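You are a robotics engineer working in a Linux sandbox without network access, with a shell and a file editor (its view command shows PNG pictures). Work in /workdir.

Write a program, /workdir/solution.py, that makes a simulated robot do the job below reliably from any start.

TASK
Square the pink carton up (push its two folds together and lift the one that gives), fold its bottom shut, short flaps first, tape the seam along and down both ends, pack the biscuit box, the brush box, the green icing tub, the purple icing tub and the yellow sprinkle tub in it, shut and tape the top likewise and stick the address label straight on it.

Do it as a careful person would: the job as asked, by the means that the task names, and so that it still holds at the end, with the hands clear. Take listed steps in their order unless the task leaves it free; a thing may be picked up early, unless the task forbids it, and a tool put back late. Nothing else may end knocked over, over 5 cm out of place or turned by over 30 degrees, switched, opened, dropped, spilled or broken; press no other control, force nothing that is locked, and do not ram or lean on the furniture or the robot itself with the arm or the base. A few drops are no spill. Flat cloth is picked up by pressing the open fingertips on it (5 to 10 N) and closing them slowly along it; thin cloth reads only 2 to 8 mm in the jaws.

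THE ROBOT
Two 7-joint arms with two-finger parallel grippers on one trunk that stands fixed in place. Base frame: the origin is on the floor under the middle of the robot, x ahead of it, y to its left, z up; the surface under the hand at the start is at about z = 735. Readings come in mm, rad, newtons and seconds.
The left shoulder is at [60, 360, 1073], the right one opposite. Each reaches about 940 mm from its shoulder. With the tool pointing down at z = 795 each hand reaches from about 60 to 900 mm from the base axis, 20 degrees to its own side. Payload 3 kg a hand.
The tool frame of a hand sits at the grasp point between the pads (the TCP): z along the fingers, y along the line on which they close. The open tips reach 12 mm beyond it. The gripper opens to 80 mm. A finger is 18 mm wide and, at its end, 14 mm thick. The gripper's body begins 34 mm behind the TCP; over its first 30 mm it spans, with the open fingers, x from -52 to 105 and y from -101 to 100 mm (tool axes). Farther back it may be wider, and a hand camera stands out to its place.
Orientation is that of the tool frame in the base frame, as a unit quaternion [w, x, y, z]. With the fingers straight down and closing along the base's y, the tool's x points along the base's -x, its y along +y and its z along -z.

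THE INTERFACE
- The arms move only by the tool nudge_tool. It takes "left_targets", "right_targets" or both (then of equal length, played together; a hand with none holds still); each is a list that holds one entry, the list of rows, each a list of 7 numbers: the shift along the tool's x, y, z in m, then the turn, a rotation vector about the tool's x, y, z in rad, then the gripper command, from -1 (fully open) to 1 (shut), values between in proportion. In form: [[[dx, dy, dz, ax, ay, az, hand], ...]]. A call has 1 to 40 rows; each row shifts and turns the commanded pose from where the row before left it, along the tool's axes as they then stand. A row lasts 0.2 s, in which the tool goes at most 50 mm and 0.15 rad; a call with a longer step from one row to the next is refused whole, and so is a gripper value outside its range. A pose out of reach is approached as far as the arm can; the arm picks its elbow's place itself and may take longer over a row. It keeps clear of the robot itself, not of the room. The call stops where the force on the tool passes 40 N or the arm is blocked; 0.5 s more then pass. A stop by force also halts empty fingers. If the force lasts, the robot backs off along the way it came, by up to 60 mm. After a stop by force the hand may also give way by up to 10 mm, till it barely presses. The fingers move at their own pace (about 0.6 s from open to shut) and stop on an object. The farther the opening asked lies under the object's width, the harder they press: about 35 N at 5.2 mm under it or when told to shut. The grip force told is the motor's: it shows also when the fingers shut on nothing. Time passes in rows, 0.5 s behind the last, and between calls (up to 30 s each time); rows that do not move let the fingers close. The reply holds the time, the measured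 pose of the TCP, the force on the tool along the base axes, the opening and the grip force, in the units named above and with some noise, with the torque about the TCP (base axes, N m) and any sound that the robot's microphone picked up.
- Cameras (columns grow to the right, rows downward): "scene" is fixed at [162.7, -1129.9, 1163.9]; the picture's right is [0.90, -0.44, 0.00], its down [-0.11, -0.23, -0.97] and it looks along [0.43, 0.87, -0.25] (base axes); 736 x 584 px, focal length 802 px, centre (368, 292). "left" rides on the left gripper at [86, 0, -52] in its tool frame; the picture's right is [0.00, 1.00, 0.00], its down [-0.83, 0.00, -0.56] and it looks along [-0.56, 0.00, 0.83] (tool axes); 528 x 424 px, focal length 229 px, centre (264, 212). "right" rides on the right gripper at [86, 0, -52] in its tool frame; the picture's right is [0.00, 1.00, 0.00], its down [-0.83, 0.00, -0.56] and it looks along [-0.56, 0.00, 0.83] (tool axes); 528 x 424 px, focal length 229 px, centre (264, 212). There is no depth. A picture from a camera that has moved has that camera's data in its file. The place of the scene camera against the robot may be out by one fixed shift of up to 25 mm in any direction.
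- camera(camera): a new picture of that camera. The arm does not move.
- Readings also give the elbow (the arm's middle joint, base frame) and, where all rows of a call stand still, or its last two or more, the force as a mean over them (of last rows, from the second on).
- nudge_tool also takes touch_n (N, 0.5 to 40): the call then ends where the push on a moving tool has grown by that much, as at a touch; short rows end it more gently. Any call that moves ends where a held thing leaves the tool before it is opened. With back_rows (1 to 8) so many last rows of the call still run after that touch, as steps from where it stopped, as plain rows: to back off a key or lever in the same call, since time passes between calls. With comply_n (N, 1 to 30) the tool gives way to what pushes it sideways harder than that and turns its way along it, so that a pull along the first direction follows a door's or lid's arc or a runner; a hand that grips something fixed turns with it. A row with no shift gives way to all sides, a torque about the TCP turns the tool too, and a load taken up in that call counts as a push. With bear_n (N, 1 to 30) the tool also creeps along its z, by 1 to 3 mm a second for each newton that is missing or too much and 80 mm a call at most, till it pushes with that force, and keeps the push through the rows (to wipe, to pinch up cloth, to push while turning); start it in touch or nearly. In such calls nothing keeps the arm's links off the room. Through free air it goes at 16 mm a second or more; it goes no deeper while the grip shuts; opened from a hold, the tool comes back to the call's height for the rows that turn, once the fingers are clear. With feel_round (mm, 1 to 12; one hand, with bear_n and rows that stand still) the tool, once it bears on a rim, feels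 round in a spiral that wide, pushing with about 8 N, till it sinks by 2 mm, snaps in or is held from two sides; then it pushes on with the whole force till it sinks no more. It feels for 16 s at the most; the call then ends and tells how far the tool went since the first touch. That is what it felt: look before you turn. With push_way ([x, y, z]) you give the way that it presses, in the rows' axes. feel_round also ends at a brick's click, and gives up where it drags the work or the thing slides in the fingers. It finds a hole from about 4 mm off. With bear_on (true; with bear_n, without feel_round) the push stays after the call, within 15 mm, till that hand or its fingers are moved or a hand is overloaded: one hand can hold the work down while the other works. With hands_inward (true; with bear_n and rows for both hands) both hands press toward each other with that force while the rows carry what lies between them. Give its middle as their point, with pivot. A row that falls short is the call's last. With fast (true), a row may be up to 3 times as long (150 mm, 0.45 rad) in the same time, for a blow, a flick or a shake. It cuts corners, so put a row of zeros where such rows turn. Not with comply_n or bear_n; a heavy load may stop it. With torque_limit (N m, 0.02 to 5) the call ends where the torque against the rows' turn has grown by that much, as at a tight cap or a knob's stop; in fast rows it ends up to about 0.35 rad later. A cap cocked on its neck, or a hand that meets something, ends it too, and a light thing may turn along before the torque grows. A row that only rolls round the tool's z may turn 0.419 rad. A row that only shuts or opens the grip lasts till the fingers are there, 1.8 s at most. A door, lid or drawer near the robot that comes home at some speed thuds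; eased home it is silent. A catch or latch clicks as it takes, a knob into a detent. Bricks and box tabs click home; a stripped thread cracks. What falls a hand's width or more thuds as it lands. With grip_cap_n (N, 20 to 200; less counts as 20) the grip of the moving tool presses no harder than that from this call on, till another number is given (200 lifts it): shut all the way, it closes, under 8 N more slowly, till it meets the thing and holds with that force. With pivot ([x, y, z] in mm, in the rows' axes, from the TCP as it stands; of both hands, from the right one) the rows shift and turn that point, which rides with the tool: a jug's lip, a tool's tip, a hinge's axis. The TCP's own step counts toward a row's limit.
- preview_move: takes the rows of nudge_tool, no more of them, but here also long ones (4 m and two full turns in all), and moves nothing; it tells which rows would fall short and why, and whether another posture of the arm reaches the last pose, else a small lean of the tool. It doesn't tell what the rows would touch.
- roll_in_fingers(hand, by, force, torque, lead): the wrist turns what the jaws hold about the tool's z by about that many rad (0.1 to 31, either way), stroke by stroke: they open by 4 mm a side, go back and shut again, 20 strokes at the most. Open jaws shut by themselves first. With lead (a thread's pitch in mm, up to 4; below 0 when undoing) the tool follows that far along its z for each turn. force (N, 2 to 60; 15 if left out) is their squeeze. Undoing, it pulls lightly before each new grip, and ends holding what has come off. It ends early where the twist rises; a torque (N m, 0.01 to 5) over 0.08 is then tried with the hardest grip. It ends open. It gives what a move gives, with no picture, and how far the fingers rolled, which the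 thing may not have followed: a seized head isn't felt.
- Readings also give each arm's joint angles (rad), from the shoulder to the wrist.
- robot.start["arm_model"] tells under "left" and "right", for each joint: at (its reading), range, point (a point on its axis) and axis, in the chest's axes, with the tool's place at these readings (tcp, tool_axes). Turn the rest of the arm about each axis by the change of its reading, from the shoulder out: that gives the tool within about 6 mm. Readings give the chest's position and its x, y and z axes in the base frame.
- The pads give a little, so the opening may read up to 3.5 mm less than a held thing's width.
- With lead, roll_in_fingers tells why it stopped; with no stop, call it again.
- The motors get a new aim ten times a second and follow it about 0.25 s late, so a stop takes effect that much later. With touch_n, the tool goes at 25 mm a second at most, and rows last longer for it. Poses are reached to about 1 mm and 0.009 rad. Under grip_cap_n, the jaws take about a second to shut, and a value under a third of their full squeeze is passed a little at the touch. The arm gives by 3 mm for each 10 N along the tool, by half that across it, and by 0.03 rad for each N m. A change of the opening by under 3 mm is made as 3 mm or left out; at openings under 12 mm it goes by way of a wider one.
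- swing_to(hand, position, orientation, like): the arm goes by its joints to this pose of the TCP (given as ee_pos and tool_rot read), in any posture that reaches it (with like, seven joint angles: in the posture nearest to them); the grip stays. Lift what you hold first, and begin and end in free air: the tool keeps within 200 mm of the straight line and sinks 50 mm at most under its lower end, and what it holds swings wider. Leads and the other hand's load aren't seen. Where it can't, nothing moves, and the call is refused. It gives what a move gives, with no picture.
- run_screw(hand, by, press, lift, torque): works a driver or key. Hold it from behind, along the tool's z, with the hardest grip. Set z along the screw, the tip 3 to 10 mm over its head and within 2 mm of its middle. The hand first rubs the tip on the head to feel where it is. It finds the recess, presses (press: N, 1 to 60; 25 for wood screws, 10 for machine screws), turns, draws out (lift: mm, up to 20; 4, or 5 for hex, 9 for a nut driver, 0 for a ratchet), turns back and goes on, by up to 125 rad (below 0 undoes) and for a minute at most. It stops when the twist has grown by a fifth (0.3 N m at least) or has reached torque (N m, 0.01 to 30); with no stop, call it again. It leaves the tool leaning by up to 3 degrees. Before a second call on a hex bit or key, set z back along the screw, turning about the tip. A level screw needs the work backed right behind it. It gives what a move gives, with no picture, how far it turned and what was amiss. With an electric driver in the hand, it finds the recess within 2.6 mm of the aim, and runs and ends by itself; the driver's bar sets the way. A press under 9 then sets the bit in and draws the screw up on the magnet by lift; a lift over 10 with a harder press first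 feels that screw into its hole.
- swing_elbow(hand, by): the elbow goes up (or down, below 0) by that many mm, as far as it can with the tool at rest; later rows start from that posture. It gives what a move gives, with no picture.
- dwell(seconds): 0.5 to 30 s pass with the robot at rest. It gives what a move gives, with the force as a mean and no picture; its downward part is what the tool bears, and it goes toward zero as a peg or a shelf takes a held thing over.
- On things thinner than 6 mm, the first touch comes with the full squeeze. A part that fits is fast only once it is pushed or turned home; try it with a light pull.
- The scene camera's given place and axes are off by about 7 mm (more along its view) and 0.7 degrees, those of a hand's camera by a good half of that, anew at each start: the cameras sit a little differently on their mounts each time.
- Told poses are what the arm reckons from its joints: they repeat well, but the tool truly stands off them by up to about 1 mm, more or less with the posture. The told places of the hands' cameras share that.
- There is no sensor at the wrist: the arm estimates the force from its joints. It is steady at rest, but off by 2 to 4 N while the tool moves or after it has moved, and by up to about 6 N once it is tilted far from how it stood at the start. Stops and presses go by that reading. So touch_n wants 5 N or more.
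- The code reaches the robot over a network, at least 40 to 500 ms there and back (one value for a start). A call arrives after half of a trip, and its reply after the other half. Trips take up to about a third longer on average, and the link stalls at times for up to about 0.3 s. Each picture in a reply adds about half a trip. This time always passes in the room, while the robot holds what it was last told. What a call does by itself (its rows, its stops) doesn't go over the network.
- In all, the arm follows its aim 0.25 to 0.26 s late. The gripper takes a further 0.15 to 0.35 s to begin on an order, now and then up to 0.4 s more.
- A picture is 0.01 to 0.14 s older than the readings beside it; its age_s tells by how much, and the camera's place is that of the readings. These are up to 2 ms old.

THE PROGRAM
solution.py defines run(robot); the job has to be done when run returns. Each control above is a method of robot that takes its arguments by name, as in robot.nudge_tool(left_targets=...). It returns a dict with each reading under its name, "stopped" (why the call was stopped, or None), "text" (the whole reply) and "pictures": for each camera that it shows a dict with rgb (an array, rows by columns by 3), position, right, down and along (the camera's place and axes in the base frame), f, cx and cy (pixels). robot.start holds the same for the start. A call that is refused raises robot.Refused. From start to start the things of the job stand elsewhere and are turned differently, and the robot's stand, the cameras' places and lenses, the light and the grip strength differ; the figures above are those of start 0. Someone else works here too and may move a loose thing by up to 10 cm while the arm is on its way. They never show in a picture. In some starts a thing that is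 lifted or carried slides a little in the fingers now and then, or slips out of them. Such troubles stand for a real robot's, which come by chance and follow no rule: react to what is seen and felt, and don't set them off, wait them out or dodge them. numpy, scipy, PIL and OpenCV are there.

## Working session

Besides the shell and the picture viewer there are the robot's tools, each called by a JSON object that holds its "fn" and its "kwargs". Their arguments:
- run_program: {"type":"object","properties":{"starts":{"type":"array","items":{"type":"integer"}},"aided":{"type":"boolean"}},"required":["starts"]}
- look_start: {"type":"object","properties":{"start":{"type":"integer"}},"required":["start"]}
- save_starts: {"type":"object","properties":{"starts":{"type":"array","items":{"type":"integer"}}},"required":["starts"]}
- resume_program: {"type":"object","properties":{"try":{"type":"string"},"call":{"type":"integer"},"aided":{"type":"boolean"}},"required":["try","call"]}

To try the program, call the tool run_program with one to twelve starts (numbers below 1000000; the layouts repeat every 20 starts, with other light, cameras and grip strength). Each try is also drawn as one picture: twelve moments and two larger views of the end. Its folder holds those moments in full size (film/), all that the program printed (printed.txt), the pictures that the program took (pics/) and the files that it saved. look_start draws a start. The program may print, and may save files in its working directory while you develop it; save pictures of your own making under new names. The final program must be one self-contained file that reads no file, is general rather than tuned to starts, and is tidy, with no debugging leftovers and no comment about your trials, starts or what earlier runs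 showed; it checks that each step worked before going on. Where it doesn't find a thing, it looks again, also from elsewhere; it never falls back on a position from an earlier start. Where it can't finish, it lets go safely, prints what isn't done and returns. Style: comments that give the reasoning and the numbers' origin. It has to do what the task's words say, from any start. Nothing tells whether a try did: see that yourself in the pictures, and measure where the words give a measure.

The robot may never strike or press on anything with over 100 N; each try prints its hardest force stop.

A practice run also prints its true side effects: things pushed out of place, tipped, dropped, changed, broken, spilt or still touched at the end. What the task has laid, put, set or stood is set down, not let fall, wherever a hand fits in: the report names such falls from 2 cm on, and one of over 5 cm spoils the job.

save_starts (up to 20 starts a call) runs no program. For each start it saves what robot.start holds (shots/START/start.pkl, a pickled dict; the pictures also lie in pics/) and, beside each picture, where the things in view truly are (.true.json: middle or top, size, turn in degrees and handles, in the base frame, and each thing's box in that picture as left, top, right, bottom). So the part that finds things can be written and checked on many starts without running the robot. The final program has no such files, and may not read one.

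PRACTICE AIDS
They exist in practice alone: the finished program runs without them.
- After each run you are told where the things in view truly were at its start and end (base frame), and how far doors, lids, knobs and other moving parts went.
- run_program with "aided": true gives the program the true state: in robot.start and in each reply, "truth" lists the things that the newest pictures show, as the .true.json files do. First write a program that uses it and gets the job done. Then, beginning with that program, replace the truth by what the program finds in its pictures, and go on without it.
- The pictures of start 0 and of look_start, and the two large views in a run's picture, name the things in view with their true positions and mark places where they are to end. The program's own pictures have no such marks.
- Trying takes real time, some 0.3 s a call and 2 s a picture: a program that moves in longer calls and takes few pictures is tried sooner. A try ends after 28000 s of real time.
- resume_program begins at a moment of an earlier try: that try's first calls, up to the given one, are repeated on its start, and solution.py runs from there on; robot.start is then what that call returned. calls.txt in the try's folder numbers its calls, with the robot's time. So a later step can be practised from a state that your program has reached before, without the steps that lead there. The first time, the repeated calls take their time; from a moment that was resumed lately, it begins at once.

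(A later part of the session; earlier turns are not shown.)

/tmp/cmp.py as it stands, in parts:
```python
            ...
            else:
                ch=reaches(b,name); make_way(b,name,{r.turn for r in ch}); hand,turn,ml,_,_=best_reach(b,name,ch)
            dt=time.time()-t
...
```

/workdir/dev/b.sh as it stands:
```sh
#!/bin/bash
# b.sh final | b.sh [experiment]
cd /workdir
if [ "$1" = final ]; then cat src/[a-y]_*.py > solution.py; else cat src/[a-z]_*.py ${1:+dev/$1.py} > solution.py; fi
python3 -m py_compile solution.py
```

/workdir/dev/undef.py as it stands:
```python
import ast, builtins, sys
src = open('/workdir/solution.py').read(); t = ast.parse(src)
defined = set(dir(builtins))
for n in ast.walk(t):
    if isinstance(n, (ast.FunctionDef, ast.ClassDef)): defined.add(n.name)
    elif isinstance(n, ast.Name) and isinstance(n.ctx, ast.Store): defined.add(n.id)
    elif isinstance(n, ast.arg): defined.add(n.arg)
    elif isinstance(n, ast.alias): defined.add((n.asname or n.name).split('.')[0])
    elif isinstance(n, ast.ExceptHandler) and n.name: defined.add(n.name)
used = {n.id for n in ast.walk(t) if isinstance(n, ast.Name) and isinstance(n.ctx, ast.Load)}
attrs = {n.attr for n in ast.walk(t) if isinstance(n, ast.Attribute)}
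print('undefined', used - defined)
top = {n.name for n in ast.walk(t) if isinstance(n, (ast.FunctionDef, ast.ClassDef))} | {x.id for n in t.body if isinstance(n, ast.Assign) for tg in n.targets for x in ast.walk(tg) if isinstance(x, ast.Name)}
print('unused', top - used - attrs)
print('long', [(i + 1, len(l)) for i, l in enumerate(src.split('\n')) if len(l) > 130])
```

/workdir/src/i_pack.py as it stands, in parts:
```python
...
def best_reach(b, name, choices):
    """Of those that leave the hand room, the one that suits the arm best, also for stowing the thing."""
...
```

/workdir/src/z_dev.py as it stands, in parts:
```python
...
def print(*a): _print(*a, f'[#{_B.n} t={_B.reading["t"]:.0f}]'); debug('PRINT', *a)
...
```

```bash
cd /workdir; python3 - <<'EOF'
s=open('/tmp/cmp.py').read()
s=s.replace("hand,turn,ml,_,_=best_reach(b,name,ch)","hand,turn,ml,_,q=best_reach(b,name,ch)\n                if abs(q[0])>0.9 or abs(q[2])>0.9 or any(abs(r.posture[0])>1.3 for r in ch): print(i,name,hand,turn,q,'wide options',[(r.hand[0],r.turn,round(float(r.posture[0]),1),round(float(r.score),2)) for r in ch if abs(r.posture[0])>1.3])")
open('/tmp/cmp.py','w').write(s)
EOF
export OMP_NUM_THREADS=1; (timeout 560 python3 /tmp/cmp.py 0 1 2 3 4 5 6 7 8 9 > /tmp/c1.txt 2>&1 &) ; timeout 560 python3 /tmp/cmp.py 17 10 11 12 13 14 15 16 18 19 > /tmp/c2.txt 2>&1; sleep 5; cat /tmp/c1.txt /tmp/c2.txt | grep -v "times\|missing\|same" | cut -c1-260; python3 /tmp/l6.py | grep -v "^\["
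```

```text
0 green icing tub right 120 [-0.7  0.4  0.9  2.  -0.4  0.6 -3.2] wide options [('r', 135, 2.2, 0.32), ('r', 135, 2.1, 0.35)]
0 yellow sprinkle tub left 60 [0.1 0.4 0.1 1.6 0.  1.3 0.3] wide options [('l', 180, -1.9, 0.14)]
0 biscuit box left 0 [-1.9 -1.   1.8  1.5  1.3  1.3  1.9] wide options [('l', 0, -1.9, 0.07)]
1 green icing tub right 255 [ 0.5  0.6  0.1  1.5 -0.5  1.1 -1.6] wide options [('l', 225, -1.8, 0.26), ('r', 0, -1.8, 0.2)]
1 purple icing tub right 345 [ 1.   0.7  0.3  1.2 -0.5  1.3 -1.4] wide options []
2 green icing tub right 165 [ 0.1  0.4  0.3  1.8 -0.5  0.8 -2. ] wide options [('r', 255, -1.9, 0.33), ('r', 240, 2.4, 0.27)]
3 green icing tub right 75 [-0.1  0.2  0.3  2.1 -0.5  0.7 -1.9] wide options [('r', 165, 1.9, 0.3), ('r', 150, 2.0, 0.41)]
3 yellow sprinkle tub left 195 [ 0.2 -0.   0.   2.3  0.2  1.1  0.8] wide options [('r', 75, 1.4, 0.17)]
4 green icing tub right 45 [ 0.1  0.3  0.2  1.9 -0.4  0.7 -2.2] wide options [('r', 120, 2.2, 0.21)]
5 green icing tub right 270 [0.2 0.7 0.  1.1 0.1 1.7 0.2] wide options [('r', 135, 2.2, 0.26)]
5 purple icing tub left 345 [-1.4 -0.6  1.2  2.5  1.1  0.9  1.7] wide options [('l', 345, -1.4, 0.22)]
6 green icing tub right 315 [ 0.3 -0.2  0.1  2.5 -0.5  0.8 -1.6] wide options [('l', 270, 1.4, 0.13), ('r', 45, 1.6, 0.5), ('r', 30, 1.6, 0.42)]
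6 brush box right 180 [ 0.3  0.2  0.2  2.1 -0.   0.9 -0.7] wide options [('r', 0, 2.3, 0.2)]
7 green icing tub right 270 [ 0.2  0.5 -0.   1.4  0.   1.5  0. ] wide options [('r', 135, 2.0, 0.26), ('r', 120, 2.0, 0.42)]
7 yellow sprinkle tub right 285 [ 0.7  0.6  0.4  1.5 -0.5  1.3 -1.1] wide options [('r', 75, 1.5, 0.16)]
7 brush box right 0 [ 0.4  0.5  0.1  1.6 -0.   1.1 -0.8] wide options [('r', 180, -1.9, 0.18)]
8 green icing tub right 225 [0.  0.3 0.1 1.9 0.4 1.1 1.3] wide options [('r', 180, 1.9, 0.28), ('r', 165, 1.9, 0.47)]
8 biscuit box left 180 [ 1.   0.7 -0.8  1.6  0.8  1.1  1.9] wide options []
9 green icing tub right 165 [0.1 0.2 0.  1.9 0.4 1.  1.4] wide options [('r', 120, 2.0, 0.33)]
9 purple icing tub right 225 [ 1.   0.8  0.4  1.1 -0.6  1.3 -1.5] wide options []
17 green icing tub right 30 [ 0.2  0.4  0.   1.8 -0.4  0.9 -1.7] wide options [('r', 120, 2.2, 0.2)]
17 ('purple', (570, -55), 'l', 285, 0, 13, np.float64(0.0), 0) -> ('purple', (570, -80), 'l', 345, 0, 15, np.float64(0.64), 1)
17 ('yellow', (570, -55), 'l', 150, 0, 15, np.float64(0.52), 2) -> ('yellow', (570, -80), 'l', 150, 0, 15, np.float64(0.52), 2)
17 ('biscui', (570, -55), 'l', 0, 0, 15, np.float64(0.09), 0) -> ('biscui', (570, -80), 'l', 0, 0, 15, np.float64(0.09), 1)
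17 ('brush ', (570, 45), 'r', 180, 8, -13, np.float64(0.1), 1) -> ('brush ', (570, -180), 'r', 180, 8, -11, np.float64(0.1), 1)
10 green icing tub right 30 [ 0.   0.3  0.2  1.9 -0.4  0.7 -2.2] wide options [('r', 105, 2.1, 0.24), ('r', 90, 2.1, 0.34)]
10 purple icing tub right 135 [ 0.9  0.5  0.2  1.5 -0.5  1.2 -1.2] wide options [('r', 270, 1.5, 0.09)]
11 green icing tub right 30 [ 0.1  0.3  0.2  1.8 -0.5  0.8 -2. ] wide options [('r', 105, 2.2, 0.17)]
11 purple icing tub right 315 [ 1.   0.8 -0.   1.1 -0.3  1.3 -1.5] wide options []
12 green icing tub right 90 [ 0.   0.1  0.2  2.3 -0.3  0.5 -2.6] wide options [('r', 150, 1.9, 0.34), ('r', 135, 1.9, 0.35), ('r', 120, 1.9, 0.45)]
12 purple icing tub left 45 [ 0.2  0.1 -0.   2.1  0.2  1.2  0.6] wide options [('r', 285, 1.4, 0.1)]
13 green icing tub right 255 [ 0.1  0.5  0.1  1.5 -0.   1.5  0.1] wide options [('r', 120, 2.0, 0.29), ('r', 105, 2.0, 0.43)]
13 yellow sprinkle tub right 195 [ 0.7  0.3  0.3  1.8 -0.4  1.1 -1.1] wide options [('r', 345, 1.6, 0.13)]
14 green icing tub right 240 [0.1 0.3 0.1 1.7 0.1 1.4 0.3] wide options [('r', 120, 1.9, 0.38), ('r', 105, 1.9, 0.37), ('r', 90, 1.9, 0.48)]
14 purple icing tub right 60 [ 1.   0.7  0.4  1.2 -0.6  1.4 -1.1] wide options []
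14 yellow sprinkle tub right 165 [ 0.4  0.3  0.8  2.  -0.5  1.  -1.2] wide options [('r', 315, 1.3, 0.28)]
14 brush box left 180 [ 0.5  0.6  0.3  1.4 -0.2  1.1 -0.7] wide options [('r', 180, 1.5, 0.43), ('l', 0, 1.5, 0.16)]
15 green icing tub left 180 [ 0.3  0.5  0.3  1.6 -0.5  0.9 -2. ] wide options [('r', 240, -2.0, 0.3)]
15 purple icing tub right 270 [ 1.1  0.8  0.1  1.1 -0.4  1.3 -1.4] wide options []
16 green icing tub right 0 [ 0.1  0.2  0.2  2.1 -0.4  0.7 -2. ] wide options [('r', 90, 2.1, 0.26), ('r', 75, 2.1, 0.36)]
16 purple icing tub right 270 [ 1.   0.7  0.   1.2 -0.4  1.2 -1.5] wide options []
16 brush box right 0 [ 0.4  0.5  0.1  1.5 -0.1  1.1 -0.9] wide options [('r', 180, -1.9, 0.28)]
18 green icing tub right 30 [-0.7  0.5  0.9  1.9 -0.4  0.6 -3.2] wide options [('r', 45, 2.2, 0.28)]
18 yellow sprinkle tub left 240 [ 0.  -0.3 -0.   2.5 -0.   1.2 -0. ] wide options [('r', 180, 1.3, 0.16)]
19 purple icing tub right 150 [ 1.1  0.6  0.2  1.3 -0.5  1.2 -1.4] wide options [('r', 285, 1.3, 0.13)]
19 yellow sprinkle tub left 255 [ 0.1 -0.   0.2  2.2  0.2  1.1  0.5] wide options [('r', 150, 1.4, 0.1)]
19 biscuit box left 180 [ 1.   0.7 -0.8  1.5  0.8  1.1  1.7] wide options []
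shove [572. -77. 839.]
purple icing tub ('left', 15, 0, np.float64(0.5635373114881987)) [15]
yellow sprinkle tub ('left', 180, 0, np.float64(0.5213039402000504)) [15]
purple icing tub ('left', 345, 0, np.float64(0.18296712442040652)) [8]
yellow sprinkle tub ('left', 195, 0, np.float64(0.6233501127755022)) [15]
shove [572. -77. 839.]
purple icing tub ('left', 0, 0, np.float64(0.5078117112918562)) [15]
yellow sprinkle tub ('left', 180, 0, np.float64(0.5169189167342091)) [15]
shove [572. -70. 839.]
purple icing tub ('left', 15, 0, np.float64(0.5503269641155936)) [15]
yellow sprinkle tub ('left', 180, 0, np.float64(0.5211618043366394)) [15]
shove [560. -80. 839.]
purple icing tub ('left', 30, 0, np.float64(0.5744158348705741)) [15]
yellow sprinkle tub ('left', 180, 0, np.float64(0.5213039402000504)) [15]
purple icing tub ('left', 345, 0, np.float64(0.2020389070345492)) [15]
yellow sprinkle tub ('left', 180, 0, np.float64(0.5087853431042003)) [15]
```

```bash
cd /workdir; dev/b.sh; python3 dev/undef.py | head -2; OMP_NUM_THREADS=1 timeout 550 python3 dev/fake.py 3:0 5:0.02 | grep -v "^==" | cut -c1-140 | head -50; dev/b.sh final; python3 dev/undef.py
```

```text
undefined set()
unused {'_', '__init__'}
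LAYOUT 3
The carton is packed, taped and labelled.
LAYOUT 5
While squaring the carton up: a hand meets something beside the carton.
While squaring the carton up: fake stop.
While squaring the carton up: the fold does not give.
While squaring the carton up: the fold does not give.
While squaring the carton up: fake stop.
   route left -18 4 ['park', 'rest', 'ready'] [ 580.  420. 1200.] [-0.1 -0.1 -0.   1.9 -0.   1.4 -0.1] [ 576.    2. 1185.]
   route left -18 4 ['park', 'rest', 'ready'] [ 580.  420. 1200.] [-0.1 -0.1 -0.   1.9 -0.   1.4 -0.1] [ 576.    2. 1185.]
   route left -18 4 ['park', 'rest', 'ready'] [ 580.  420. 1200.] [ 0.  -0.1 -0.1  1.9 -0.   1.4 -0.1] [ 576.    2. 1185.]
   route left -18 4 ['park', 'rest', 'ready'] [ 580.  420. 1200.] [-0.3 -0.1  0.2  1.9  0.   1.4 -0.1] [ 576.    2. 1185.]
   route left -18 4 ['park', 'rest', 'ready'] [ 580.  420. 1200.] [ 0.2 -0.1 -0.3  1.9 -0.   1.4 -0.1] [ 576.    2. 1185.]
   route left -18 4 ['park', 'rest', 'ready'] [ 580.  420. 1200.] [-0.4 -0.1  0.3  1.9  0.   1.4 -0.1] [ 576.    2. 1185.]
   route left -18 4 ['park', 'rest', 'ready'] [ 580.  420. 1200.] [ 0.4 -0.1 -0.5  1.9 -0.1  1.4 -0.1] [ 576.    2. 1185.]
While taping the bottom: fake stop.
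While packing the green icing tub: fake stop.
moved
While packing the brush box: the hand meets something above the brush box.
While packing the brush box: the hand meets something above the brush box.
moved
While taping the top: fake stop.
While sticking the label on: fake stop.
The carton is packed, taped and labelled.
undefined set()
unused {'__init__'}
long []
```

{"fn": "run_program", "kwargs": {"starts": [424,425,426,427,428,429,430,431,437,440,433,434]}}

```text
start 424: the program ran to its end; ended at 1421 s after 687 calls; force stops 0; side effects: parcel gun on the floor; picture: runs/096_start424/film.png
truly, at the start (base frame, mm): pink carton middle [505.0, 48.0, 737.0], turned -88.0 degrees; biscuit box middle [765.0, 119.0, 752.0], turned -30.0 degrees; pink carton inside top [460.0, 46.0, 813.0], turned -88.0 degrees; brush box middle [735.0, -85.0, 745.0], turned -105.0 degrees; green icing tub middle [747.0, -213.0, 753.0], turned -69.0 degrees; purple icing tub middle [537.0, 416.0, 753.0], turned -84.0 degrees; yellow sprinkle tub middle [409.0, 281.0, 753.0], turned -60.0 degrees; address label middle [744.0, 262.0, 810.0], turned -62.0 degrees; pink carton back wall middle [511.0, -102.0, 746.0], turned to 178.0 degrees (shut 90.0, open 0.0); pink carton right wall middle [513.0, -132.0, 739.0], turned to 2.0 degrees (shut 90.0, open 0.0); pink carton back top flap middle [600.0, -98.0, 746.0], turned to 0.0 degrees (shut 90.0, open 0.0); pink carton back bottom flap middle [423.0, -106.0, 746.0], turned to 0.0 degrees (shut 90.0, open 0.0); pink carton right bottom flap middle [428.0, -136.0, 739.0], turned to -0.0 degrees (shut 90.0, open 0.0); pink carton left wall middle [504.0, 78.0, 743.0], turned to 2.0 degrees (shut 90.0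, open 0.0); pink carton front top flap middle [594.0, 52.0, 737.0], turned to 0.0 degrees (shut 90.0, open 0.0); pink carton front bottom flap middle [416.0, 44.0, 737.0], turned to 0.0 degrees (shut 90.0, open 0.0)
truly, at the end (base frame, mm): pink carton middle [573.0, -46.0, 787.0], turned -92.0 degrees; address label middle [531.0, -40.0, 840.0], turned 177.0 degrees; pink carton right top flap middle [492.0, -114.0, 832.0], turned to 93.8 degrees (shut 90.0, open 0.0); pink carton right wall middle [491.0, -152.0, 787.0], turned to 87.7 degrees (shut 90.0, open 0.0); pink carton back top flap middle [457.0, -47.0, 838.0], turned to 90.0 degrees (shut 90.0, open 0.0); pink carton front top flap middle [535.0, -44.0, 838.0], turned to 90.4 degrees (shut 90.0, open 0.0); pink carton left top flap middle [500.0, 23.0, 831.0], turned to 94.7 degrees (shut 90.0, open 0.0); pink carton left wall middle [500.0, 61.0, 787.0], turned to 87.7 degrees (shut 90.0, open 0.0); pink carton back wall middle [419.0, -45.0, 787.0], turned to 92.3 degrees (shut 90.0, open 0.0)
truly, parts that move: pink carton back wall turns from 90 (shut) to 0 (open) degrees: 178 at the start, 45 to 178 on the way, 92.3 at the end; pink carton right wall turns from 90 (shut) to 0 (open) degrees: 2 at the start, 2 to 135 on the way, 87.7 at the end; pink carton back top flap turns from 90 (shut) to 0 (open) degrees: 0 at the start, -124.7 to 90.5 on the way, 90 at the end; pink carton back bottom flap turns from 90 (shut) to 0 (open) degrees: 0 at the start, -100 to 90.4 on the way, 90 at the end; pink carton right bottom flap turns from 90 (shut) to 0 (open) degrees: -0 at the start, -0 to 151.9 on the way, 89.7 at the end; pink carton left wall turns from 90 (shut) to 0 (open) degrees: 2 at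 the start, 2 to 135 on the way, 87.7 at the end; pink carton front top flap turns from 90 (shut) to 0 (open) degrees: 0 at the start, -121.9 to 90.4 on the way, 90.4 at the end; pink carton front bottom flap turns from 90 (shut) to 0 (open) degrees: 0 at the start, -100.9 to 90.4 on the way, 90 at the end
While taping the top: the tape gun has slipped out of the hand.
The tape gun has been dropped and is not seen, so it is not put back.
While sticking the label on: the label is not seen.
While sticking the label on: the label is not seen.
While sticking the label on: the label is not seen.
The carton is packed, taped and labelled.

start 425: the program ran to its end; ended at 1135 s after 589 calls; force stops 0; side effects: none; picture: runs/096_start425/film.png
truly, at the start (base frame, mm): pink carton middle [582.0, 13.0, 737.0], turned -93.0 degrees; biscuit box middle [791.0, 118.0, 752.0], turned 52.0 degrees; pink carton inside top [538.0, 15.0, 813.0], turned -93.0 degrees; brush box middle [781.0, -79.0, 745.0], turned -85.0 degrees; green icing tub middle [745.0, -205.0, 753.0], turned -90.0 degrees; purple icing tub middle [542.0, 406.0, 753.0], turned -15.0 degrees; yellow sprinkle tub middle [443.0, 236.0, 753.0], turned -104.0 degrees; address label middle [642.0, 274.0, 810.0], turned -82.0 degrees; red tape gun middle [594.0, -317.0, 764.0], turned 4.0 degrees; pink carton back top flap middle [664.0, -141.0, 746.0], turned to 0.0 degrees (shut 90.0, open 0.0); pink carton right wall middle [574.0, -167.0, 739.0], turned to 2.0 degrees (shut 90.0, open 0.0); pink carton back wall middle [575.0, -137.0, 746.0], turned to 178.0 degrees (shut 90.0, open 0.0); pink carton right bottom flap middle [489.0, -163.0, 739.0], turned to -0.0 degrees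 (shut 90.0, open 0.0); pink carton back bottom flap middle [486.0, -132.0, 746.0], turned to 0.0 degrees (shut 90.0, open 0.0); carton leaflet middle [949.0, -217.0, 868.0], turned -87.0 degrees; label feeder middle [668.0, 278.0, 772.0], turned -82.0 degrees
truly, at the end (base frame, mm): pink carton middle [593.0, -53.0, 787.0], turned -93.0 degrees; address label middle [555.0, -44.0, 840.0], turned 177.0 degrees; pink carton right top flap middle [511.0, -120.0, 831.0], turned to 94.6 degrees (shut 90.0, open 0.0); pink carton right wall middle [510.0, -158.0, 787.0], turned to 87.9 degrees (shut 90.0, open 0.0); pink carton back top flap middle [477.0, -52.0, 838.0], turned to 90.0 degrees (shut 90.0, open 0.0); pink carton front top flap middle [554.0, -51.0, 838.0], turned to 90.4 degrees (shut 90.0, open 0.0); red tape gun middle [600.0, -319.0, 764.0], turned 4.0 degrees; label feeder middle [667.0, 278.0, 772.0], turned -82.0 degrees; pink carton left top flap middle [521.0, 17.0, 832.0], turned to 94.0 degrees (shut 90.0, open 0.0); pink carton left wall middle [522.0, 56.0, 787.0], turned to 87.9 degrees (shut 90.0, open 0.0); pink carton back wall middle [439.0, -49.0, 787.0], turned to 92.1 degrees (shut 90.0, open 0.0)
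truly, parts that move: pink carton back top flap turns from 90 (shut) to 0 (open) degrees: 0 at the start, -125.6 to 90.5 on the way, 90 at the end; pink carton right wall turns from 90 (shut) to 0 (open) degrees: 2 at the start, 2 to 135 on the way, 87.9 at the end; pink carton back wall turns from 90 (shut) to 0 (open) degrees: 178 at the start, 45 to 178 on the way, 92.1 at the end; pink carton right bottom flap turns from 90 (shut) to 0 (open) degrees: -0 at the start, -0 to 153.6 on the way, 89.7 at the end; pink carton back bottom flap turns from 90 (shut) to 0 (open) degrees: 0 at the start, -99.9 to 90.4 on the way, 90 at the end; pink carton front top flap turns from 90 (shut) to 0 (open) degrees: 0 at the start, -120.2 to 90.4 on the way, 90.4 at the end; pink carton left wall turns from 90 (shut) to 0 (open) degrees: 2 at the start, 2 to 135 on the way, 87.9 at the end; pink carton left bottom flap turns from 90 (shut) to 0 (open) degrees: 0 at the start, 0 to 152.5 on the way, 89.7 at the end
While packing the brush box: the hand meets something above the brush box.
The carton is packed, taped and labelled.

start 426: the program ran to its end; ended at 1064 s after 619 calls; force stops 0; side effects: none; picture: runs/096_start426/film.png
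truly, at the start (base frame, mm): pink carton middle [400.0, 35.0, 737.0], turned -95.0 degrees; biscuit box middle [680.0, 30.0, 752.0], turned -112.0 degrees; pink carton inside top [356.0, 39.0, 813.0], turned -95.0 degrees; brush box middle [573.0, -107.0, 745.0], turned 69.0 degrees; green icing tub middle [527.0, -233.0, 753.0], turned -3.0 degrees; purple icing tub middle [413.0, 226.0, 753.0], turned -148.0 degrees; yellow sprinkle tub middle [327.0, 216.0, 753.0], turned -175.0 degrees; address label middle [560.0, 237.0, 810.0], turned -67.0 degrees; label feeder middle [584.0, 248.0, 772.0], turned -67.0 degrees; pink carton back top flap middle [475.0, -122.0, 746.0], turned to 0.0 degrees (shut 90.0, open 0.0); pink carton right top flap middle [468.0, -152.0, 739.0], turned to -0.0 degrees (shut 90.0, open 0.0); carton leaflet middle [808.0, -269.0, 868.0], turned -80.0 degrees; pink carton back wall middle [387.0, -114.0, 746.0], turned to 178.0 degrees (shut 90.0, open 0.0); pink carton right wall middle [384.0, -145.0, 739.0], turned to 2.0 degrees (shut 90.0, open 0.0); red tape gun middle [474.0, -389.0, 764.0], turned 11.0 degrees; pink carton front top flap middle [488.0, 27.0, 737.0], turned to 0.0 degrees (shut 90.0, open 0.0)
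truly, at the end (base frame, mm): pink carton middle [527.0, -73.0, 787.0], turned -92.0 degrees; address label middle [486.0, -68.0, 840.0], turned 178.0 degrees; pink carton right top flap middle [447.0, -141.0, 830.0], turned to 95.5 degrees (shut 90.0, open 0.0); pink carton right wall middle [446.0, -179.0, 787.0], turned to 88.8 degrees (shut 90.0, open 0.0); pink carton front top flap middle [488.0, -72.0, 838.0], turned to 90.4 degrees (shut 90.0, open 0.0); pink carton back top flap middle [411.0, -72.0, 838.0], turned to 90.2 degrees (shut 90.0, open 0.0); label feeder middle [584.0, 248.0, 772.0], turned -67.0 degrees; red tape gun middle [467.0, -398.0, 764.0], turned 12.0 degrees; pink carton left top flap middle [453.0, -4.0, 832.0], turned to 92.8 degrees (shut 90.0, open 0.0); pink carton back wall middle [373.0, -71.0, 787.0], turned to 91.2 degrees (shut 90.0, open 0.0); pink carton left wall middle [453.0, 34.0, 787.0], turned to 88.8 degrees (shut 90.0, open 0.0)
truly, parts that move: pink carton back top flap turns from 90 (shut) to 0 (open) degrees: 0 at the start, -126 to 90.6 on the way, 90.2 at the end; pink carton right top flap turns from 90 (shut) to 0 (open) degrees: -0 at the start, -124.3 to 158.7 on the way, 95.5 at the end; pink carton back wall turns from 90 (shut) to 0 (open) degrees: 178 at the start, 45 to 178 on the way, 91.2 at the end; pink carton right wall turns from 90 (shut) to 0 (open) degrees: 2 at the start, 2 to 135 on the way, 88.8 at the end; pink carton front top flap turns from 90 (shut) to 0 (open) degrees: 0 at the start, -122.6 to 90.5 on the way, 90.4 at the end; pink carton left top flap turns from 90 (shut) to 0 (open) degrees: 0 at the start, -125.1 to 154 on the way, 92.8 at the end; pink carton left wall turns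 from 90 (shut) to 0 (open) degrees: 2 at the start, 2 to 135 on the way, 88.8 at the end; pink carton left bottom flap turns from 90 (shut) to 0 (open) degrees: 0 at the start, 0 to 150.5 on the way, 89.7 at the end
While taping the top: a pose was out of reach.
The carton is packed, taped and labelled.

start 427: the program ran to its end; ended at 1027 s after 627 calls; force stops 0; side effects: none; picture: runs/096_start427/film.png
truly, at the start (base frame, mm): pink carton middle [511.0, -37.0, 737.0], turned -99.0 degrees; biscuit box middle [737.0, 86.0, 752.0], turned -171.0 degrees; pink carton inside top [467.0, -30.0, 813.0], turned -99.0 degrees; brush box middle [689.0, -72.0, 745.0], turned -107.0 degrees; green icing tub middle [684.0, -263.0, 753.0], turned -84.0 degrees; purple icing tub middle [487.0, 362.0, 753.0], turned 73.0 degrees; yellow sprinkle tub middle [449.0, 212.0, 753.0], turned 30.0 degrees; address label middle [636.0, 270.0, 810.0], turned -117.0 degrees; label feeder middle [659.0, 258.0, 772.0], turned -117.0 degrees; pink carton back top flap middle [575.0, -199.0, 746.0], turned to 0.0 degrees (shut 90.0, open 0.0); carton leaflet middle [851.0, -210.0, 868.0], turned -92.0 degrees; pink carton right top flap middle [566.0, -228.0, 739.0], turned to -0.0 degrees (shut 90.0, open 0.0); pink carton back wall middle [487.0, -185.0, 746.0], turned to 178.0 degrees (shut 90.0, open 0.0); pink carton left wall middle [516.0, -7.0, 743.0], turned to 2.0 degrees (shut 90.0, open 0.0); pink carton front top flap middle [599.0, -51.0, 737.0], turned to 0.0 degrees (shut 90.0, open 0.0); pink carton left top flap middle [600.0, -21.0, 743.0], turned to 0.0 degrees (shut 90.0, open 0.0)
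truly, at the end (base frame, mm): pink carton middle [569.0, -37.0, 787.0], turned -90.0 degrees; address label middle [528.0, -34.0, 840.0], turned -180.0 degrees; pink carton right top flap middle [491.0, -107.0, 832.0], turned to 93.6 degrees (shut 90.0, open 0.0); pink carton right wall middle [492.0, -145.0, 787.0], turned to 88.6 degrees (shut 90.0, open 0.0); red tape gun middle [532.0, -386.0, 764.0], turned 4.0 degrees; pink carton back top flap middle [454.0, -40.0, 838.0], turned to 90.1 degrees (shut 90.0, open 0.0); pink carton front top flap middle [531.0, -37.0, 838.0], turned to 90.4 degrees (shut 90.0, open 0.0); pink carton left top flap middle [494.0, 30.0, 831.0], turned to 94.1 degrees (shut 90.0, open 0.0); label feeder middle [658.0, 258.0, 772.0], turned -117.0 degrees; pink carton left wall middle [493.0, 68.0, 787.0], turned to 88.6 degrees (shut 90.0, open 0.0); pink carton back wall middle [416.0, -40.0, 787.0], turned to 91.4 degrees (shut 90.0, open 0.0)
truly, parts that move: pink carton back top flap turns from 90 (shut) to 0 (open) degrees: 0 at the start, -125.9 to 90.5 on the way, 90.1 at the end; pink carton right top flap turns from 90 (shut) to 0 (open) degrees: -0 at the start, -123 to 155.4 on the way, 93.6 at the end; pink carton back wall turns from 90 (shut) to 0 (open) degrees: 178 at the start, 45 to 178 on the way, 91.4 at the end; pink carton left wall turns from 90 (shut) to 0 (open) degrees: 2 at the start, 2 to 135 on the way, 88.6 at the end; pink carton front top flap turns from 90 (shut) to 0 (open) degrees: 0 at the start, -120.7 to 90.5 on the way, 90.4 at the end; pink carton left top flap turns from 90 (shut) to 0 (open) degrees: 0 at the start, -124.5 to 156.6 on the way, 94.1 at the end; pink carton right wall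 turns from 90 (shut) to 0 (open) degrees: 2 at the start, 2 to 135 on the way, 88.6 at the end; pink carton right bottom flap turns from 90 (shut) to 0 (open) degrees: -0 at the start, -0 to 151.9 on the way, 89.7 at the end
While taping the top: the tape gun has slipped out of the hand.
The carton is packed, taped and labelled.

start 428: the program ran to its end; ended at 723 s after 437 calls; force stops 0; side effects: none; picture: runs/096_start428/film.png
truly, at the start (base frame, mm): pink carton middle [482.0, 47.0, 737.0], turned -64.0 degrees; biscuit box middle [813.0, 81.0, 752.0], turned 113.0 degrees; pink carton inside top [441.0, 27.0, 813.0], turned -64.0 degrees; brush box middle [711.0, 24.0, 745.0], turned -96.0 degrees; green icing tub middle [657.0, -261.0, 753.0], turned -125.0 degrees; purple icing tub middle [635.0, 215.0, 753.0], turned 71.0 degrees; yellow sprinkle tub middle [439.0, 226.0, 753.0], turned 100.0 degrees; address label middle [726.0, 233.0, 810.0], turned -98.0 degrees; pink carton right bottom flap middle [483.0, -152.0, 739.0], turned to -0.0 degrees (shut 90.0, open 0.0); pink carton back bottom flap middle [466.0, -127.0, 746.0], turned to 0.0 degrees (shut 90.0, open 0.0); pink carton right wall middle [560.0, -116.0, 739.0], turned to 2.0 degrees (shut 90.0, open 0.0); pink carton back wall middle [547.0, -89.0, 746.0], turned to 178.0 degrees (shut 90.0, open 0.0); pink carton right top flap middle [636.0, -79.0, 739.0], turned to -0.0 degrees (shut 90.0, open 0.0); pink carton back top flap middle [627.0, -50.0, 746.0], turned to 0.0 degrees (shut 90.0, open 0.0); red tape gun middle [562.0, -398.0, 764.0], turned 9.0 degrees; label feeder middle [752.0, 229.0, 772.0], turned -98.0 degrees
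truly, at the end (base frame, mm): pink carton middle [589.0, -127.0, 787.0], turned -92.0 degrees; biscuit box middle [886.0, 92.0, 752.0], turned 107.0 degrees; pink carton inside top [513.0, -124.0, 743.0], turned -92.0 degrees; brush box middle [711.0, 24.0, 745.0], turned -96.0 degrees; green icing tub middle [548.0, -148.0, 759.0], turned 128.0 degrees; purple icing tub middle [477.0, -145.0, 759.0], turned -112.0 degrees; yellow sprinkle tub middle [515.0, -104.0, 759.0], turned -82.0 degrees; address label middle [726.0, 233.0, 810.0], turned -98.0 degrees; pink carton right top flap middle [509.0, -269.0, 847.0], turned to -69.5 degrees (shut 90.0, open 0.0); pink carton back top flap middle [400.0, -126.0, 851.0], turned to -70.9 degrees (shut 90.0, open 0.0); pink carton right wall middle [509.0, -234.0, 787.0], turned to 88.1 degrees (shut 90.0, open 0.0); pink carton front top flap middle [625.0, -128.0, 851.0], turned to -69.6 degrees (shut 90.0, open 0.0); pink carton back wall middle [436.0, -127.0, 787.0], turned to 91.9 degrees (shut 90.0, open 0.0); red tape gun middle [564.0, -398.0, 764.0], turned 9.0 degrees; pink carton left top flap middle [516.0, 16.0, 846.0], turned to -71.7 degrees (shut 90.0, open 0.0); pink carton right bottom flap middle [509.0, -195.0, 741.0], turned to 89.9 degrees (shut 90.0, open 0.0)
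truly, parts that move: pink carton right bottom flap turns from 90 (shut) to 0 (open) degrees: -0 at the start, -0 to 152.4 on the way, 89.9 at the end; pink carton back bottom flap turns from 90 (shut) to 0 (open) degrees: 0 at the start, -100.6 to 90.4 on the way, 90.1 at the end; pink carton right wall turns from 90 (shut) to 0 (open) degrees: 2 at the start, 2 to 135 on the way, 88.1 at the end; pink carton back wall turns from 90 (shut) to 0 (open) degrees: 178 at the start, 45 to 178 on the way, 91.9 at the end; pink carton right top flap turns from 90 (shut) to 0 (open) degrees: -0 at the start, -121.4 to -0 on the way, -69.5 at the end; pink carton back top flap turns from 90 (shut) to 0 (open) degrees: 0 at the start, -123.8 to 1 on the way, -70.9 at the end; pink carton front bottom flap turns from 90 (shut) to 0 (open) degrees: 0 at the start, -100.7 to 90.4 on the way, 90.2 at the end; pink carton left top flap turns from 90 (shut) to 0 (open) degrees: 0 at the start, -125 to 0 on the way, -71.7 at the end
While packing the biscuit box: the biscuit box has been moved.
While packing the biscuit box: a pose was out of reach.
While packing the biscuit box: a pose was out of reach.
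While packing the biscuit box: a pose was out of reach.
While packing the biscuit box: a pose was out of reach.
While packing the biscuit box: a pose was out of reach.
While packing the biscuit box: a pose was out of reach.
While packing the biscuit box: a pose was out of reach.
Not done: packing the biscuit box, packing the brush box, folding the top shut, taping the top, sticking the label on.

start 429: the program ran to its end; ended at 1035 s after 615 calls; force stops 0; side effects: none; picture: runs/096_start429/film.png
truly, at the start (base frame, mm): pink carton middle [492.0, -10.0, 737.0], turned -101.0 degrees; biscuit box middle [481.0, 167.0, 752.0], turned 172.0 degrees; pink carton inside top [448.0, -1.0, 813.0], turned -101.0 degrees; brush box middle [648.0, -118.0, 745.0], turned -92.0 degrees; green icing tub middle [659.0, -236.0, 753.0], turned -72.0 degrees; purple icing tub middle [345.0, 348.0, 753.0], turned 124.0 degrees; yellow sprinkle tub middle [465.0, 302.0, 753.0], turned -63.0 degrees; address label middle [590.0, 283.0, 810.0], turned -53.0 degrees; label feeder middle [611.0, 299.0, 772.0], turned -53.0 degrees; carton leaflet middle [839.0, -273.0, 868.0], turned -100.0 degrees; pink carton back top flap middle [550.0, -174.0, 746.0], turned to 0.0 degrees (shut 90.0, open 0.0); pink carton right top flap middle [541.0, -203.0, 739.0], turned to -0.0 degrees (shut 90.0, open 0.0); pink carton front top flap middle [579.0, -27.0, 737.0], turned to 0.0 degrees (shut 90.0, open 0.0); pink carton left top flap middle [581.0, 4.0, 743.0], turned to 0.0 degrees (shut 90.0, open 0.0); pink carton back wall middle [463.0, -157.0, 746.0], turned to 178.0 degrees (shut 90.0, open 0.0); pink carton right wall middle [457.0, -187.0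, 739.0], turned to 2.0 degrees (shut 90.0, open 0.0)
truly, at the end (base frame, mm): pink carton middle [517.0, -42.0, 787.0], turned -91.0 degrees; address label middle [477.0, -37.0, 840.0], turned 180.0 degrees; pink carton right top flap middle [438.0, -111.0, 830.0], turned to 95.8 degrees (shut 90.0, open 0.0); pink carton right wall middle [438.0, -149.0, 787.0], turned to 88.8 degrees (shut 90.0, open 0.0); red tape gun middle [490.0, -403.0, 764.0], turned 9.0 degrees; label feeder middle [611.0, 299.0, 772.0], turned -52.0 degrees; pink carton front top flap middle [479.0, -42.0, 838.0], turned to 90.4 degrees (shut 90.0, open 0.0); pink carton back top flap middle [401.0, -43.0, 838.0], turned to 90.2 degrees (shut 90.0, open 0.0); pink carton left top flap middle [442.0, 26.0, 832.0], turned to 92.5 degrees (shut 90.0, open 0.0); pink carton left wall middle [441.0, 64.0, 787.0], turned to 88.8 degrees (shut 90.0, open 0.0)
truly, parts that move: pink carton back top flap turns from 90 (shut) to 0 (open) degrees: 0 at the start, -125.9 to 90.6 on the way, 90.2 at the end; pink carton right top flap turns from 90 (shut) to 0 (open) degrees: -0 at the start, -124.8 to 159.3 on the way, 95.8 at the end; pink carton front top flap turns from 90 (shut) to 0 (open) degrees: 0 at the start, -130.8 to 90.5 on the way, 90.4 at the end; pink carton left top flap turns from 90 (shut) to 0 (open) degrees: 0 at the start, -124.4 to 153.3 on the way, 92.5 at the end; pink carton back wall turns from 90 (shut) to 0 (open) degrees: 178 at the start, 45 to 178 on the way, 91.2 at the end; pink carton right wall turns from 90 (shut) to 0 (open) degrees: 2 at the start, 2 to 135 on the way, 88.8 at the end; pink carton right bottom flap turns from 90 (shut) to 0 (open) degrees: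 -0 at the start, -0 to 155.4 on the way, 89.7 at the end; pink carton back bottom flap turns from 90 (shut) to 0 (open) degrees: 0 at the start, -99.5 to 90.5 on the way, 90 at the end
The carton is packed, taped and labelled.

start 430: the program ran to its end; ended at 1258 s after 645 calls; force stops 0; side effects: none; picture: runs/096_start430/film.png
truly, at the start (base frame, mm): pink carton middle [496.0, 6.0, 737.0], turned -77.0 degrees; biscuit box middle [721.0, 78.0, 752.0], turned 157.0 degrees; pink carton inside top [452.0, -4.0, 813.0], turned -77.0 degrees; brush box middle [739.0, -79.0, 745.0], turned -86.0 degrees; green icing tub middle [715.0, -246.0, 753.0], turned -58.0 degrees; purple icing tub middle [461.0, 201.0, 753.0], turned -175.0 degrees; yellow sprinkle tub middle [556.0, 318.0, 753.0], turned 103.0 degrees; address label middle [662.0, 272.0, 810.0], turned -82.0 degrees; pink carton back top flap middle [617.0, -119.0, 746.0], turned to 0.0 degrees (shut 90.0, open 0.0); pink carton right top flap middle [620.0, -149.0, 739.0], turned to -0.0 degrees (shut 90.0, open 0.0); label feeder middle [688.0, 276.0, 772.0], turned -82.0 degrees; pink carton back wall middle [530.0, -140.0, 746.0], turned to 178.0 degrees (shut 90.0, open 0.0); pink carton right wall middle [537.0, -169.0, 739.0], turned to 2.0 degrees (shut 90.0, open 0.0); carton leaflet middle [888.0, -248.0, 868.0], turned -91.0 degrees; pink carton left top flap middle [571.0, 55.0, 743.0], turned to 0.0 degrees (shut 90.0, open 0.0); pink carton left wall middle [489.0, 36.0, 743.0], turned to 2.0 degrees (shut 90.0, open 0.0)
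truly, at the end (base frame, mm): pink carton middle [585.0, -49.0, 787.0], turned -90.0 degrees; biscuit box middle [510.0, -52.0, 795.0], turned 1.0 degrees; brush box middle [509.0, -51.0, 822.0], turned -179.0 degrees; address label middle [662.0, 272.0, 810.0], turned -82.0 degrees; pink carton right top flap middle [508.0, -120.0, 831.0], turned to 94.7 degrees (shut 90.0, open 0.0); pink carton back top flap middle [452.0, -53.0, 870.0], turned to 33.2 degrees (shut 90.0, open 0.0); pink carton front top flap middle [565.0, -49.0, 870.0], turned to 31.9 degrees (shut 90.0, open 0.0); pink carton right wall middle [508.0, -158.0, 787.0], turned to 88.6 degrees (shut 90.0, open 0.0); pink carton left top flap middle [509.0, 18.0, 831.0], turned to 94.0 degrees (shut 90.0, open 0.0); red tape gun middle [593.0, -477.0, 781.0], turned -8.0 degrees; label feeder middle [688.0, 276.0, 772.0], turned -82.0 degrees; pink carton left wall middle [508.0, 56.0, 787.0], turned to 88.6 degrees (shut 90.0, open 0.0); pink carton back wall middle [432.0, -53.0, 787.0], turned to 91.4 degrees (shut 90.0, open 0.0)
truly, parts that move: pink carton back top flap turns from 90 (shut) to 0 (open) degrees: 0 at the start, -126 to 84.6 on the way, 33.2 at the end; pink carton right top flap turns from 90 (shut) to 0 (open) degrees: -0 at the start, -123 to 157 on the way, 94.7 at the end; pink carton back wall turns from 90 (shut) to 0 (open) degrees: 178 at the start, 45 to 178 on the way, 91.4 at the end; pink carton right wall turns from 90 (shut) to 0 (open) degrees: 2 at the start, 2 to 135 on the way, 88.6 at the end; pink carton left top flap turns from 90 (shut) to 0 (open) degrees: 0 at the start, -125.2 to 156 on the way, 94 at the end; pink carton left wall turns from 90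 (shut) to 0 (open) degrees: 2 at the start, 2 to 135 on the way, 88.6 at the end; pink carton front top flap turns from 90 (shut) to 0 (open) degrees: 0 at the start, -122.7 to 82.1 on the way, 31.9 at the end; pink carton right bottom flap turns from 90 (shut) to 0 (open) degrees: -0 at the start, -0 to 152.1 on the way, 89.7 at the end
While taping the bottom: the tape gun has slipped out of the hand.
The tape gun has been dropped and is not seen, so it is not put back.
While taping the top: the tape gun has been moved.
While taping the top: the tape gun is not seen.
While taping the top: the tape gun is not seen.
While taping the top: a pose was out of reach.
While taping the top: the tape gun is not seen.
While taping the top: a pose was out of reach.
While taping the top: the tape gun is not seen.
While taping the top: a pose was out of reach.
Not done: taping the top, sticking the label on.

start 431: the program ran to its end; ended at 1115 s after 697 calls; force stops 0; side effects: parcel gun on the floor; picture: runs/096_start431/film.png
truly, at the start (base frame, mm): pink carton middle [644.0, 20.0, 737.0], turned -98.0 degrees; biscuit box middle [847.0, 70.0, 752.0], turned -22.0 degrees; pink carton inside top [600.0, 26.0, 813.0], turned -98.0 degrees; brush box middle [799.0, -85.0, 745.0], turned -105.0 degrees; green icing tub middle [801.0, -210.0, 753.0], turned -62.0 degrees; purple icing tub middle [530.0, 242.0, 753.0], turned 12.0 degrees; yellow sprinkle tub middle [503.0, 333.0, 753.0], turned 116.0 degrees; address label middle [695.0, 291.0, 810.0], turned -97.0 degrees; label feeder middle [721.0, 287.0, 772.0], turned -97.0 degrees; pink carton back bottom flap middle [534.0, -116.0, 746.0], turned to 0.0 degrees (shut 90.0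, open 0.0); pink carton back wall middle [622.0, -129.0, 746.0], turned to 178.0 degrees (shut 90.0, open 0.0); pink carton right bottom flap middle [534.0, -146.0, 739.0], turned to -0.0 degrees (shut 90.0, open 0.0); pink carton right wall middle [618.0, -159.0, 739.0], turned to 2.0 degrees (shut 90.0, open 0.0); pink carton left bottom flap middle [565.0, 62.0, 743.0], turned to 0.0 degrees (shut 90.0, open 0.0); pink carton back top flap middle [710.0, -142.0, 746.0], turned to 0.0 degrees (shut 90.0, open 0.0); pink carton front bottom flap middle [556.0, 33.0, 737.0], turned to 0.0 degrees (shut 90.0, open 0.0)
truly, at the end (base frame, mm): pink carton middle [660.0, -54.0, 787.0], turned -93.0 degrees; brush box middle [585.0, -53.0, 822.0], turned 178.0 degrees; address label middle [695.0, 291.0, 810.0], turned -97.0 degrees; pink carton right top flap middle [579.0, -121.0, 832.0], turned to 93.8 degrees (shut 90.0, open 0.0); pink carton back top flap middle [531.0, -52.0, 867.0], turned to 40.0 degrees (shut 90.0, open 0.0); pink carton right wall middle [578.0, -159.0, 787.0], turned to 88.3 degrees (shut 90.0, open 0.0); pink carton front top flap middle [636.0, -52.0, 868.0], turned to 39.0 degrees (shut 90.0, open 0.0); pink carton left top flap middle [588.0, 17.0, 831.0], turned to 94.4 degrees (shut 90.0, open 0.0); pink carton back wall middle [507.0, -51.0, 787.0], turned to 91.7 degrees (shut 90.0, open 0.0); label feeder middle [721.0, 287.0, 772.0], turned -97.0 degrees; pink carton left wall middle [588.0, 55.0, 787.0], turned to 88.3 degrees (shut 90.0, open 0.0)
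truly, parts that move: pink carton back bottom flap turns from 90 (shut) to 0 (open) degrees: 0 at the start, -100.5 to 90.4 on the way, 90 at the end; pink carton back wall turns from 90 (shut) to 0 (open) degrees: 178 at the start, 45 to 178 on the way, 91.7 at the end; pink carton right bottom flap turns from 90 (shut) to 0 (open) degrees: -0 at the start, -0 to 151 on the way, 89.7 at the end; pink carton right wall turns from 90 (shut) to 0 (open) degrees: 2 at the start, 2 to 135 on the way, 88.3 at the end; pink carton left bottom flap turns from 90 (shut) to 0 (open) degrees: 0 at the start, 0 to 152.5 on the way, 89.7 at the end; pink carton back top flap turns from 90 (shut) to 0 (open) degrees: 0 at the start, -123.8 to 90.4 on the way, 40 at the end; pink carton front bottom flap turns from 90 (shut) to 0 (open) degrees: 0 at the start, -101.7 to 90.4 on the way, 90 at the end; pink carton left wall turns from 90 (shut) to 0 (open) degrees: 2 at the start, 2 to 135 on the way, 88.3 at the end
While taping the top: the tape gun has slipped out of the hand.
While taping the top: the tape gun is not seen.
While taping the top: the tape gun is not seen.
While taping the top: the tape gun is not seen.
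While taping the top: the tape gun is not seen.
While taping the top: the tape gun is not seen.
While taping the top: the tape gun is not seen.
While taping the top: the tape gun is not seen.
Not done: taping the top, sticking the label on.

start 437: the program ran to its end; ended at 1028 s after 585 calls; force stops 0; side effects: none; picture: runs/096_start437/film.png
truly, at the start (base frame, mm): pink carton middle [644.0, 42.0, 737.0], turned -99.0 degrees; biscuit box middle [807.0, 80.0, 752.0], turned -101.0 degrees; pink carton inside top [599.0, 49.0, 813.0], turned -99.0 degrees; brush box middle [803.0, -70.0, 745.0], turned -102.0 degrees; green icing tub middle [792.0, -231.0, 753.0], turned -81.0 degrees; purple icing tub middle [619.0, 228.0, 753.0], turned 41.0 degrees; yellow sprinkle tub middle [535.0, 241.0, 753.0], turned 32.0 degrees; address label middle [748.0, 240.0, 810.0], turned -72.0 degrees; red tape gun middle [677.0, -358.0, 764.0], turned 8.0 degrees; pink carton right top flap middle [701.0, -149.0, 739.0], turned to -0.0 degrees (shut 90.0, open 0.0); pink carton right wall middle [617.0, -136.0, 739.0], turned to 2.0 degrees (shut 90.0, open 0.0); pink carton back wall middle [621.0, -106.0, 746.0], turned to 178.0 degrees (shut 90.0, open 0.0); pink carton back top flap middle [709.0, -119.0, 746.0], turned to 0.0 degrees (shut 90.0, open 0.0); pink carton right bottom flap middle [533.0, -123.0, 739.0], turned to -0.0 degrees (shut 90.0, open 0.0); pink carton back bottom flap middle [533.0, -93.0, 746.0], turned to 0.0 degrees (shut 90.0, open 0.0); pink carton left bottom flap middle [564.0, 85.0, 743.0], turned to 0.0 degrees (shut 90.0, open 0.0)
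truly, at the end (base frame, mm): pink carton middle [651.0, -54.0, 787.0], turned -92.0 degrees; address label middle [610.0, -46.0, 840.0], turned 178.0 degrees; pink carton right top flap middle [571.0, -122.0, 831.0], turned to 94.8 degrees (shut 90.0, open 0.0); pink carton right wall middle [571.0, -160.0, 787.0], turned to 88.7 degrees (shut 90.0, open 0.0); pink carton back top flap middle [536.0, -53.0, 838.0], turned to 90.1 degrees (shut 90.0, open 0.0); pink carton front top flap middle [613.0, -53.0, 838.0], turned to 90.4 degrees (shut 90.0, open 0.0); pink carton left top flap middle [578.0, 16.0, 832.0], turned to 93.1 degrees (shut 90.0, open 0.0); pink carton back wall middle [498.0, -52.0, 787.0], turned to 91.3 degrees (shut 90.0, open 0.0); pink carton left wall middle [578.0, 54.0, 787.0], turned to 88.7 degrees (shut 90.0, open 0.0); red tape gun middle [679.0, -364.0, 764.0], turned 8.0 degrees
truly, parts that move: pink carton right top flap turns from 90 (shut) to 0 (open) degrees: -0 at the start, -123.3 to 157.5 on the way, 94.8 at the end; pink carton right wall turns from 90 (shut) to 0 (open) degrees: 2 at the start, 2 to 135 on the way, 88.7 at the end; pink carton back wall turns from 90 (shut) to 0 (open) degrees: 178 at the start, 45 to 178 on the way, 91.3 at the end; pink carton back top flap turns from 90 (shut) to 0 (open) degrees: 0 at the start, -125.9 to 90.5 on the way, 90.1 at the end; pink carton right bottom flap turns from 90 (shut) to 0 (open) degrees: -0 at the start, -0 to 151.9 on the way, 89.7 at the end; pink carton back bottom flap turns from 90 (shut) to 0 (open) degrees: 0 at the start, -99.7 to 90.4 on the way, 90 at the end; pink carton left bottom flap turns from 90 (shut) to 0 (open) degrees: 0 at the start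, 0 to 150.4 on the way, 89.7 at the end; pink carton front top flap turns from 90 (shut) to 0 (open) degrees: 0 at the start, -121.5 to 90.5 on the way, 90.4 at the end
The carton is packed, taped and labelled.

start 440: the program ran to its end; ended at 709 s after 403 calls; force stops 0; side effects: none; picture: runs/096_start440/film.png
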